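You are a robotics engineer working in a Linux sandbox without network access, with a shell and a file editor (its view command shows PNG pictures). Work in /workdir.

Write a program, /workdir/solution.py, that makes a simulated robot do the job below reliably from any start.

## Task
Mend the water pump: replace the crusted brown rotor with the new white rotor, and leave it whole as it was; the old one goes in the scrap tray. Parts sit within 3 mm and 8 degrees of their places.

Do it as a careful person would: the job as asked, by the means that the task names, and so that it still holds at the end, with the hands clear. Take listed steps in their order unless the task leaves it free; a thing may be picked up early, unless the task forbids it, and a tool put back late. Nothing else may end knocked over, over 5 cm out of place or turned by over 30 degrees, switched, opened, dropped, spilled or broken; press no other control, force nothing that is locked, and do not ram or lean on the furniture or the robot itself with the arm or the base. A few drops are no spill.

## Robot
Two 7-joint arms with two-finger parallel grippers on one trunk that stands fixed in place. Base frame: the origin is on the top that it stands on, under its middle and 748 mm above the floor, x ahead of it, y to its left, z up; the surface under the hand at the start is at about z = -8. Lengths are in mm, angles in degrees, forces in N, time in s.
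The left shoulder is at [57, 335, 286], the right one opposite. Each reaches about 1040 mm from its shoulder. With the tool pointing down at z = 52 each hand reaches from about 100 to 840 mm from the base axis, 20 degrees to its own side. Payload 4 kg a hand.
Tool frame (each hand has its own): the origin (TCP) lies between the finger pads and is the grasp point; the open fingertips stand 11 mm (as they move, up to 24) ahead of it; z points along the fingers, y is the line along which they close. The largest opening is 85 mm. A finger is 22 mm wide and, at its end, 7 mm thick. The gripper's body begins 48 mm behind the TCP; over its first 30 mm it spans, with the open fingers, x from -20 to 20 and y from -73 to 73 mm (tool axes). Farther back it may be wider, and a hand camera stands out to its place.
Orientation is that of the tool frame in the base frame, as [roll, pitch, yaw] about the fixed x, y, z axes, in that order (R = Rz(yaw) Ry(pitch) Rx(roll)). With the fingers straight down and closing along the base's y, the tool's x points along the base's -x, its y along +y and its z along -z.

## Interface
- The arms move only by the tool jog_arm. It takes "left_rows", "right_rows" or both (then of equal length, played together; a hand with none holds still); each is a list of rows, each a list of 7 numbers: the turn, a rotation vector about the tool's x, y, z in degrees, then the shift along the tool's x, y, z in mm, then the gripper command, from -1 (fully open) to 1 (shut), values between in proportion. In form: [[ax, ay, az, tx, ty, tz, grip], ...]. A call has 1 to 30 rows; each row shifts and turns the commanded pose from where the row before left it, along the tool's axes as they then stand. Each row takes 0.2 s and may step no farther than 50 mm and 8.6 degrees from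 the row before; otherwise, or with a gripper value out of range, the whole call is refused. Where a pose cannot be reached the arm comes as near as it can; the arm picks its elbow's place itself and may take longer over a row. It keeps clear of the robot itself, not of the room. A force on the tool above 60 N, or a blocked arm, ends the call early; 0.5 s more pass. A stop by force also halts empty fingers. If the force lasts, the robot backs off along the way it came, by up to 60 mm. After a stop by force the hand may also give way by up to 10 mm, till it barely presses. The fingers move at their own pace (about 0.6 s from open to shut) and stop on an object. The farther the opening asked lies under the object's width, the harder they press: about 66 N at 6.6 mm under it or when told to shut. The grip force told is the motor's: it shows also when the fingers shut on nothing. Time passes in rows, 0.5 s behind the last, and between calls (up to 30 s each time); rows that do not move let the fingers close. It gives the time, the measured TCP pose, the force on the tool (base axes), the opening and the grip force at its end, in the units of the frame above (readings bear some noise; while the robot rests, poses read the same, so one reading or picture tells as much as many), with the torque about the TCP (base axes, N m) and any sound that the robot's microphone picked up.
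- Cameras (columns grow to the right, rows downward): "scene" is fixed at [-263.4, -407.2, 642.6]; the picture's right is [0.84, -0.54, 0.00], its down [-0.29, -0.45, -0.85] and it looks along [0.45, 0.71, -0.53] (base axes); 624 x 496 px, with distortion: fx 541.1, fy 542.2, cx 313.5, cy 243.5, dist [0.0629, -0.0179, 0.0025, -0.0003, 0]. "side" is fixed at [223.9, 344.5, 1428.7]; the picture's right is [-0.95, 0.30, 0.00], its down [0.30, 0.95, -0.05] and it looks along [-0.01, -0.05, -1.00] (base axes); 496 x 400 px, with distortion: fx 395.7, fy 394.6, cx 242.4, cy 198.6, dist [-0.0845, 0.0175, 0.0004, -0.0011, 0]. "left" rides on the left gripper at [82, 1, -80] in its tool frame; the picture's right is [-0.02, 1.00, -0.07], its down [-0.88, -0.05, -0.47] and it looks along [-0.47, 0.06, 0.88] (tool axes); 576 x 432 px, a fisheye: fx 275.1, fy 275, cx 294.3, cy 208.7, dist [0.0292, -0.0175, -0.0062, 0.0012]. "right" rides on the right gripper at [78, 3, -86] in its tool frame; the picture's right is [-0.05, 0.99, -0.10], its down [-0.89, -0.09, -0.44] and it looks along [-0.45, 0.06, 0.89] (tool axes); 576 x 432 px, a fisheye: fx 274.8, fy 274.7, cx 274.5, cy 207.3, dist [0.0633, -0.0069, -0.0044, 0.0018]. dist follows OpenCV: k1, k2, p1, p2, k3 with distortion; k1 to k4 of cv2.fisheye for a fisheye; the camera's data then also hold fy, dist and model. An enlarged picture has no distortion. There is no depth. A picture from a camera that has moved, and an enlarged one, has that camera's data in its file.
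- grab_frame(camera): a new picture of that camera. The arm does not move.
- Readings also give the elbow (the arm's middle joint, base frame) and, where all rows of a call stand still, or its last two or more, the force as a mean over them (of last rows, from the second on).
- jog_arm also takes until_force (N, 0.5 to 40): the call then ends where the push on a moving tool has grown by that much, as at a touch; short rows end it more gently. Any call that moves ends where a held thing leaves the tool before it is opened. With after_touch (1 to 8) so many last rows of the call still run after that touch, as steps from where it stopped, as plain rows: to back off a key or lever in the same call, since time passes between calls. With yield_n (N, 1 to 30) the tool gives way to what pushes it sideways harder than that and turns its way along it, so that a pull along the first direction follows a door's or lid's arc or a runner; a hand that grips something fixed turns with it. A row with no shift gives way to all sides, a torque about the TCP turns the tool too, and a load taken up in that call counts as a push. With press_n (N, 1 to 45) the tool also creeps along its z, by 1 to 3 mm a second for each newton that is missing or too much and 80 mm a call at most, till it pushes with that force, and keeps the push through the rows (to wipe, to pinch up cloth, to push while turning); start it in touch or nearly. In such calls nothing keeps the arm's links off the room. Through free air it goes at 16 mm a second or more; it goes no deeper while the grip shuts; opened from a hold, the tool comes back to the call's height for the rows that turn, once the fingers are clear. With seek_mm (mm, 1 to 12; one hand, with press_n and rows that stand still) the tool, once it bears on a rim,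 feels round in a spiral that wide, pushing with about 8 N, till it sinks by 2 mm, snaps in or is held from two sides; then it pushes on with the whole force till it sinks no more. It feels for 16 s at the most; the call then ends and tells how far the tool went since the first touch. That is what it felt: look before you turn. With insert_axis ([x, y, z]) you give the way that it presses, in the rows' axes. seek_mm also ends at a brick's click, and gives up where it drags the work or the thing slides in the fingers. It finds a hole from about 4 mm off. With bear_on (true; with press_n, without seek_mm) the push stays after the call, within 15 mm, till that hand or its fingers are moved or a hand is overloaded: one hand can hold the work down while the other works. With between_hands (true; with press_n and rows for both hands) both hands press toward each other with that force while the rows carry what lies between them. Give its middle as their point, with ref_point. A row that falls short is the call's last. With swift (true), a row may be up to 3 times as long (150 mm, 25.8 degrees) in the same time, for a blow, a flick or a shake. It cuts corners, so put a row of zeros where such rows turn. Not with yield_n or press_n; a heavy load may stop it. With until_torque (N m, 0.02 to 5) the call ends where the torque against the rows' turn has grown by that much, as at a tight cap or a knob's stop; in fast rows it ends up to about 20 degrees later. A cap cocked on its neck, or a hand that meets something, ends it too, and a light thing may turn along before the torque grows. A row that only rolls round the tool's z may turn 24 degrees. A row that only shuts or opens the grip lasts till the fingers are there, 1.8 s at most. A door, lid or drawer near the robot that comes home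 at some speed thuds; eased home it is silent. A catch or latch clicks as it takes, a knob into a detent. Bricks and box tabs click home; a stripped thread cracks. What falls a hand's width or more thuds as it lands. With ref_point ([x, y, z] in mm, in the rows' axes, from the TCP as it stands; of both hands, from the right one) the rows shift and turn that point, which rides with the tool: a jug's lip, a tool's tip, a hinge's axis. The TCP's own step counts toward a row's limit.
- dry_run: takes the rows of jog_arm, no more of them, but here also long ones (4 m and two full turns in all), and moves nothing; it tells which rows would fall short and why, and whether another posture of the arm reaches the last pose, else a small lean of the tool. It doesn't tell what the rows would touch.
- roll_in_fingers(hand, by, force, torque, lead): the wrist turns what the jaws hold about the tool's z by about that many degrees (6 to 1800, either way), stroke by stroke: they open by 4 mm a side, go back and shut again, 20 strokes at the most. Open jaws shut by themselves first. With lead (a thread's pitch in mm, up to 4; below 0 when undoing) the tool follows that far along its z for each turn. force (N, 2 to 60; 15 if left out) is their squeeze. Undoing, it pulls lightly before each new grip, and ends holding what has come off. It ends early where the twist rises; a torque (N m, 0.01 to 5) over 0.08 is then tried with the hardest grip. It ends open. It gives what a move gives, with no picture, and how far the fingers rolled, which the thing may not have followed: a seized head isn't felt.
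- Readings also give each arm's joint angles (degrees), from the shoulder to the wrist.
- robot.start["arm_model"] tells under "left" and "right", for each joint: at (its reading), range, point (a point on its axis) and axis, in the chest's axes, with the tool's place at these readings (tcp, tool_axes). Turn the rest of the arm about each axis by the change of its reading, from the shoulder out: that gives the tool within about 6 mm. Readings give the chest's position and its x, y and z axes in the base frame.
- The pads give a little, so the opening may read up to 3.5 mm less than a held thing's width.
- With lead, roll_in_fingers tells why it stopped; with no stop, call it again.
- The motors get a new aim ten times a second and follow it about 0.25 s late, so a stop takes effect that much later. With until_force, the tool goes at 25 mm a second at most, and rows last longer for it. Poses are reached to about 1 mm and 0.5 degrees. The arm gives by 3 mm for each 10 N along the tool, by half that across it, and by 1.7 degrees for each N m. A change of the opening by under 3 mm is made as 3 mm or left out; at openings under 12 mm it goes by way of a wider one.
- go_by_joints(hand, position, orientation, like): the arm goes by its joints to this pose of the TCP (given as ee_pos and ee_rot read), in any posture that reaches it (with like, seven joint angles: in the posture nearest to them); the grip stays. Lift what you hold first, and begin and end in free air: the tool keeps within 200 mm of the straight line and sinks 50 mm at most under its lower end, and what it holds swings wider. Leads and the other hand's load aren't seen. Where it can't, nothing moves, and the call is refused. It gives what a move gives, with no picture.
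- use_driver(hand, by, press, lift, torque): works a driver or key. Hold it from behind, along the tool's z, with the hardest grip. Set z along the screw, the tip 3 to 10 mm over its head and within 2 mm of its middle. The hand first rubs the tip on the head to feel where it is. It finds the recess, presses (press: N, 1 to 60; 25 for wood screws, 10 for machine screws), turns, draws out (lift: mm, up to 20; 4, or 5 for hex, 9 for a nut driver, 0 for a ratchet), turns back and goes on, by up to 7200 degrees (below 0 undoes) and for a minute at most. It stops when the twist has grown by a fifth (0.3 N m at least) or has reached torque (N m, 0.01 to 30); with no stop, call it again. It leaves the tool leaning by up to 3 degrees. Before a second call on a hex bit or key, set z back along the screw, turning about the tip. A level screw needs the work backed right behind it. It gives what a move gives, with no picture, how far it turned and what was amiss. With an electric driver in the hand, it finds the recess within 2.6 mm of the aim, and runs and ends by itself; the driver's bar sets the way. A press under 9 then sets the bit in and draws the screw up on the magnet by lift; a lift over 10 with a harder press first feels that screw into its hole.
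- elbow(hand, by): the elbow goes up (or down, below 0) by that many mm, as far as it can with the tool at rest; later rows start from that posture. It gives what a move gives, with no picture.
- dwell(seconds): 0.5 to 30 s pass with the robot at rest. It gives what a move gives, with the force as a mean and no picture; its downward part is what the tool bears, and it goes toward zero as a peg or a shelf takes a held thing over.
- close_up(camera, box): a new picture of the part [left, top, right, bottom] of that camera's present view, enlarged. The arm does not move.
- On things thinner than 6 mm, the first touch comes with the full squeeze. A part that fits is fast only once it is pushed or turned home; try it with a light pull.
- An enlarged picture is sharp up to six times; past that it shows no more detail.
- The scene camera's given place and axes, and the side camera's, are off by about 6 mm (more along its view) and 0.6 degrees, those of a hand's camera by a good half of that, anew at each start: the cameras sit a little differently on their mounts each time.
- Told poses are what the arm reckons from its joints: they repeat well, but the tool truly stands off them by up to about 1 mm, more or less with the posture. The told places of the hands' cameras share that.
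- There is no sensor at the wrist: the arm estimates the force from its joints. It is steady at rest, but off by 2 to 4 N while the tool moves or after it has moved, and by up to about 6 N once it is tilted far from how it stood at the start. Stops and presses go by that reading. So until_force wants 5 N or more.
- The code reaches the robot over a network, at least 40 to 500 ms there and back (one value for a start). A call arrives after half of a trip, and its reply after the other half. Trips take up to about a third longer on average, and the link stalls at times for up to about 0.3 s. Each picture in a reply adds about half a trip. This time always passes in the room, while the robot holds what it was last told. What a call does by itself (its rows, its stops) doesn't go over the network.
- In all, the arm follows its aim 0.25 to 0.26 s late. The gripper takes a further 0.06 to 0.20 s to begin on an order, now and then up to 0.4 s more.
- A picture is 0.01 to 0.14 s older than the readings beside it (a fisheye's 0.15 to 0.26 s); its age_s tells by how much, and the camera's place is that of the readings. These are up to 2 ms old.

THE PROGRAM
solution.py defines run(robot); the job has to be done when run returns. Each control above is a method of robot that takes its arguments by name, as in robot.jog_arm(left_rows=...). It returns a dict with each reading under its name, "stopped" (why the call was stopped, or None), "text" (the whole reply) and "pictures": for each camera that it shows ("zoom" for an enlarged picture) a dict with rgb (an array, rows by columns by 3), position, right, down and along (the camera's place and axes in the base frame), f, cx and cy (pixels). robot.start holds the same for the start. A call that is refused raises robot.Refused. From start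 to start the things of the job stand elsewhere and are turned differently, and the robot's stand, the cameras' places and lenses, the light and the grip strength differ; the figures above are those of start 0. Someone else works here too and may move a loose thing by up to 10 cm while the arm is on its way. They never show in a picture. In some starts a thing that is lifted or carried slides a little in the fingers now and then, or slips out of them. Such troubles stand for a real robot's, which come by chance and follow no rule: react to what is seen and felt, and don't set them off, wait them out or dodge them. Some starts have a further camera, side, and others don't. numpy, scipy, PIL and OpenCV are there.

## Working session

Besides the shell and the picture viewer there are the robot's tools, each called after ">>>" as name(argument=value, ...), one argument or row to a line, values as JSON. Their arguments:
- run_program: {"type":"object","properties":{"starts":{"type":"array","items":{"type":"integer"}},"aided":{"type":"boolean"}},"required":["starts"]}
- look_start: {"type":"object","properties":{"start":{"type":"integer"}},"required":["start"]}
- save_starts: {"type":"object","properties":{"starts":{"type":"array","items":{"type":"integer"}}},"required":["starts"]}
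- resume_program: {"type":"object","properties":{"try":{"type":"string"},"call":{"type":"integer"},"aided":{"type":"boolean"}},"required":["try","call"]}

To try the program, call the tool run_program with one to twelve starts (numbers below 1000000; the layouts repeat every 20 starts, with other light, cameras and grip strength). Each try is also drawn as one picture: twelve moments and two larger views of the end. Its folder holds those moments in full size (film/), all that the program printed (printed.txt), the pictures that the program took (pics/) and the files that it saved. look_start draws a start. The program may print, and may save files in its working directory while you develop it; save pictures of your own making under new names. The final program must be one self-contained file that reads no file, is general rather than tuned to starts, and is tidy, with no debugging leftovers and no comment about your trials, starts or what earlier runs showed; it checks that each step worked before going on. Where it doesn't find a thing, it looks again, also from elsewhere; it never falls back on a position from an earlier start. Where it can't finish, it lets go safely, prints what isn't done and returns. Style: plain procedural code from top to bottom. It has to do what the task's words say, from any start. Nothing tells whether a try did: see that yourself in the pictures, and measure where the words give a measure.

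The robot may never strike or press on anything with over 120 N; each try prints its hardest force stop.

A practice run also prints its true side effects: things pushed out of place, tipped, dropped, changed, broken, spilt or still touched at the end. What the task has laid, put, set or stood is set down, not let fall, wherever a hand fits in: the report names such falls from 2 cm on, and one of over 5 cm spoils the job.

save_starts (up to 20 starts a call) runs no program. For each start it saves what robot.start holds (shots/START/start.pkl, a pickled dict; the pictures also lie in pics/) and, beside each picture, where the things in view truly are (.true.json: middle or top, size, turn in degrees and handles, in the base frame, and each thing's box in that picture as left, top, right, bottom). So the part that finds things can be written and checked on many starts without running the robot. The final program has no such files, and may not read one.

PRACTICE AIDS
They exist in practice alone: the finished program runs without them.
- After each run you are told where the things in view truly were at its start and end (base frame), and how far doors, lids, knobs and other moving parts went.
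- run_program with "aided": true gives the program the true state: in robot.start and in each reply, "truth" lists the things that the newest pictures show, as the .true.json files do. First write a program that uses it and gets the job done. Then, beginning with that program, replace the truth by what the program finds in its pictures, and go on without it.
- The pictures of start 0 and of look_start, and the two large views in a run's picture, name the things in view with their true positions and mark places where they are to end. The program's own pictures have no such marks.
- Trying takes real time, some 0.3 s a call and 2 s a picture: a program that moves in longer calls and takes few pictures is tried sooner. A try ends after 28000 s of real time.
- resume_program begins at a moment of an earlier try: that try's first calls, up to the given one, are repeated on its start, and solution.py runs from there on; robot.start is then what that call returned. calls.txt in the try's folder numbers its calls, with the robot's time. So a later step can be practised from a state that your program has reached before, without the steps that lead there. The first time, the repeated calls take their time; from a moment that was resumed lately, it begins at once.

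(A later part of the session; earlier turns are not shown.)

View /workdir/pics/m.png

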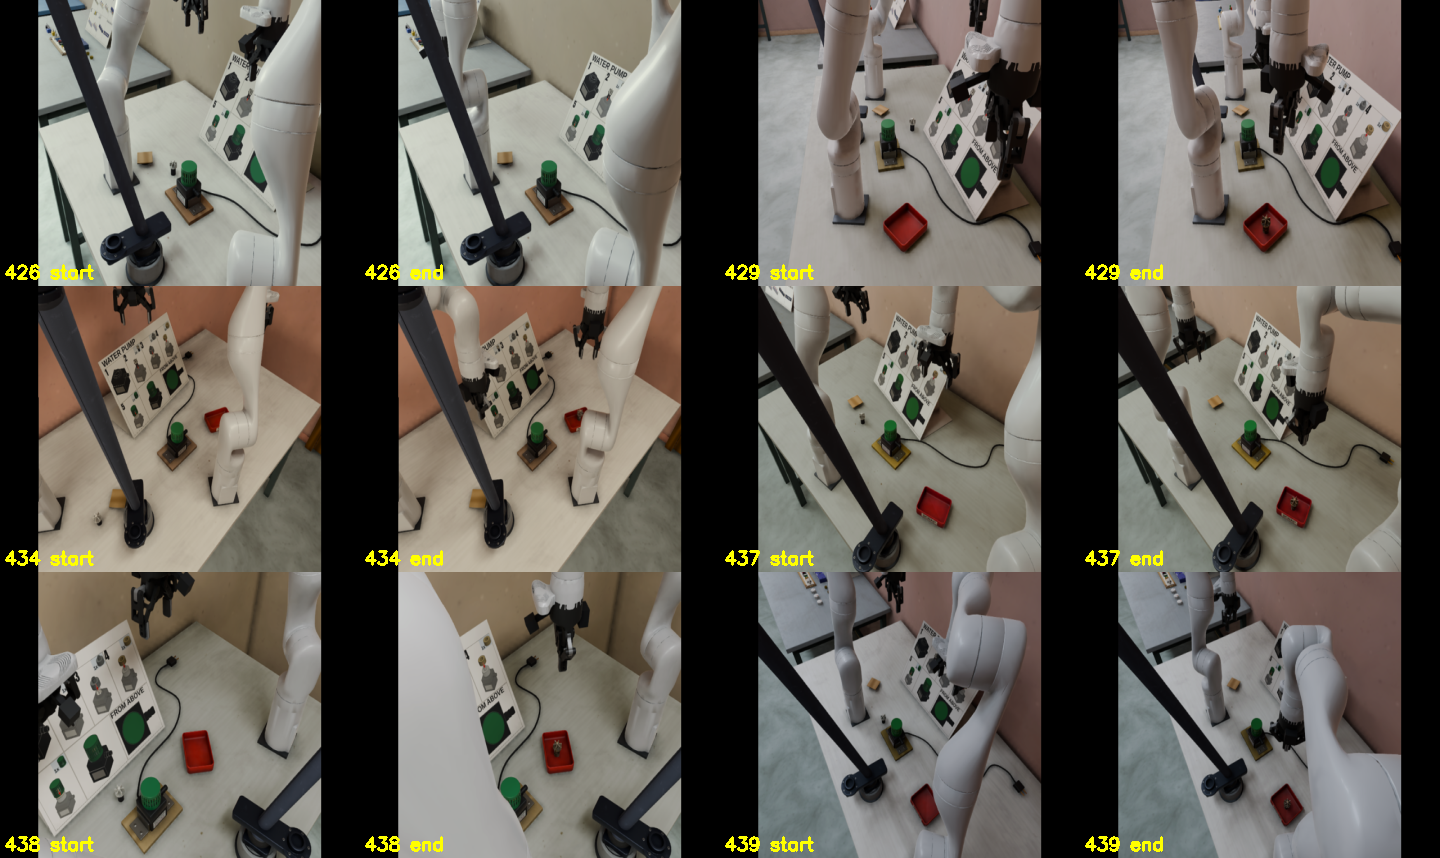

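```bash
cd /workdir && python - <<'E'
import cv2,numpy as np
ims=[cv2.imread(f'runs/053_start{s}/film.png')[600:,690:1230].copy() for s in (426,434,438)]
for im,s in zip(ims,(426,434,438)): cv2.putText(im,str(s),(4,26),0,.9,(0,255,255),2)
cv2.imwrite('pics/m.png',cv2.resize(np.hstack(ims),None,fx=.8,fy=.8,interpolation=cv2.INTER_AREA))
E
```

```text
(no output)
```

View /workdir/pics/m.png

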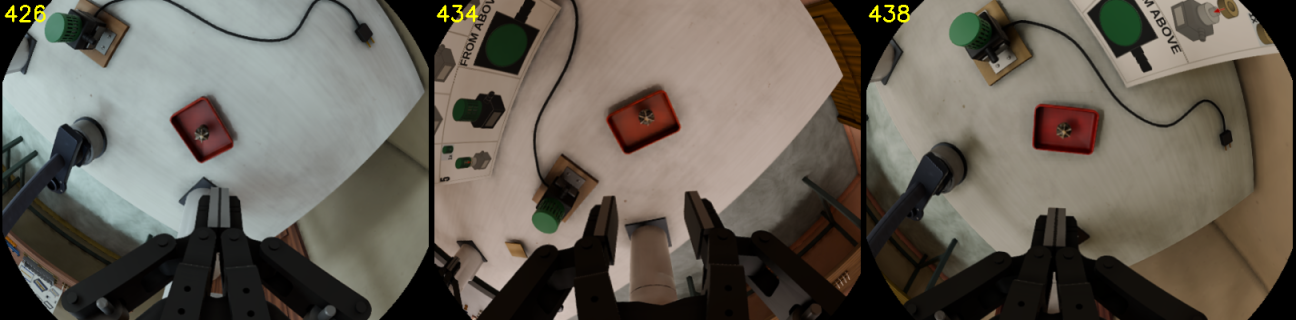

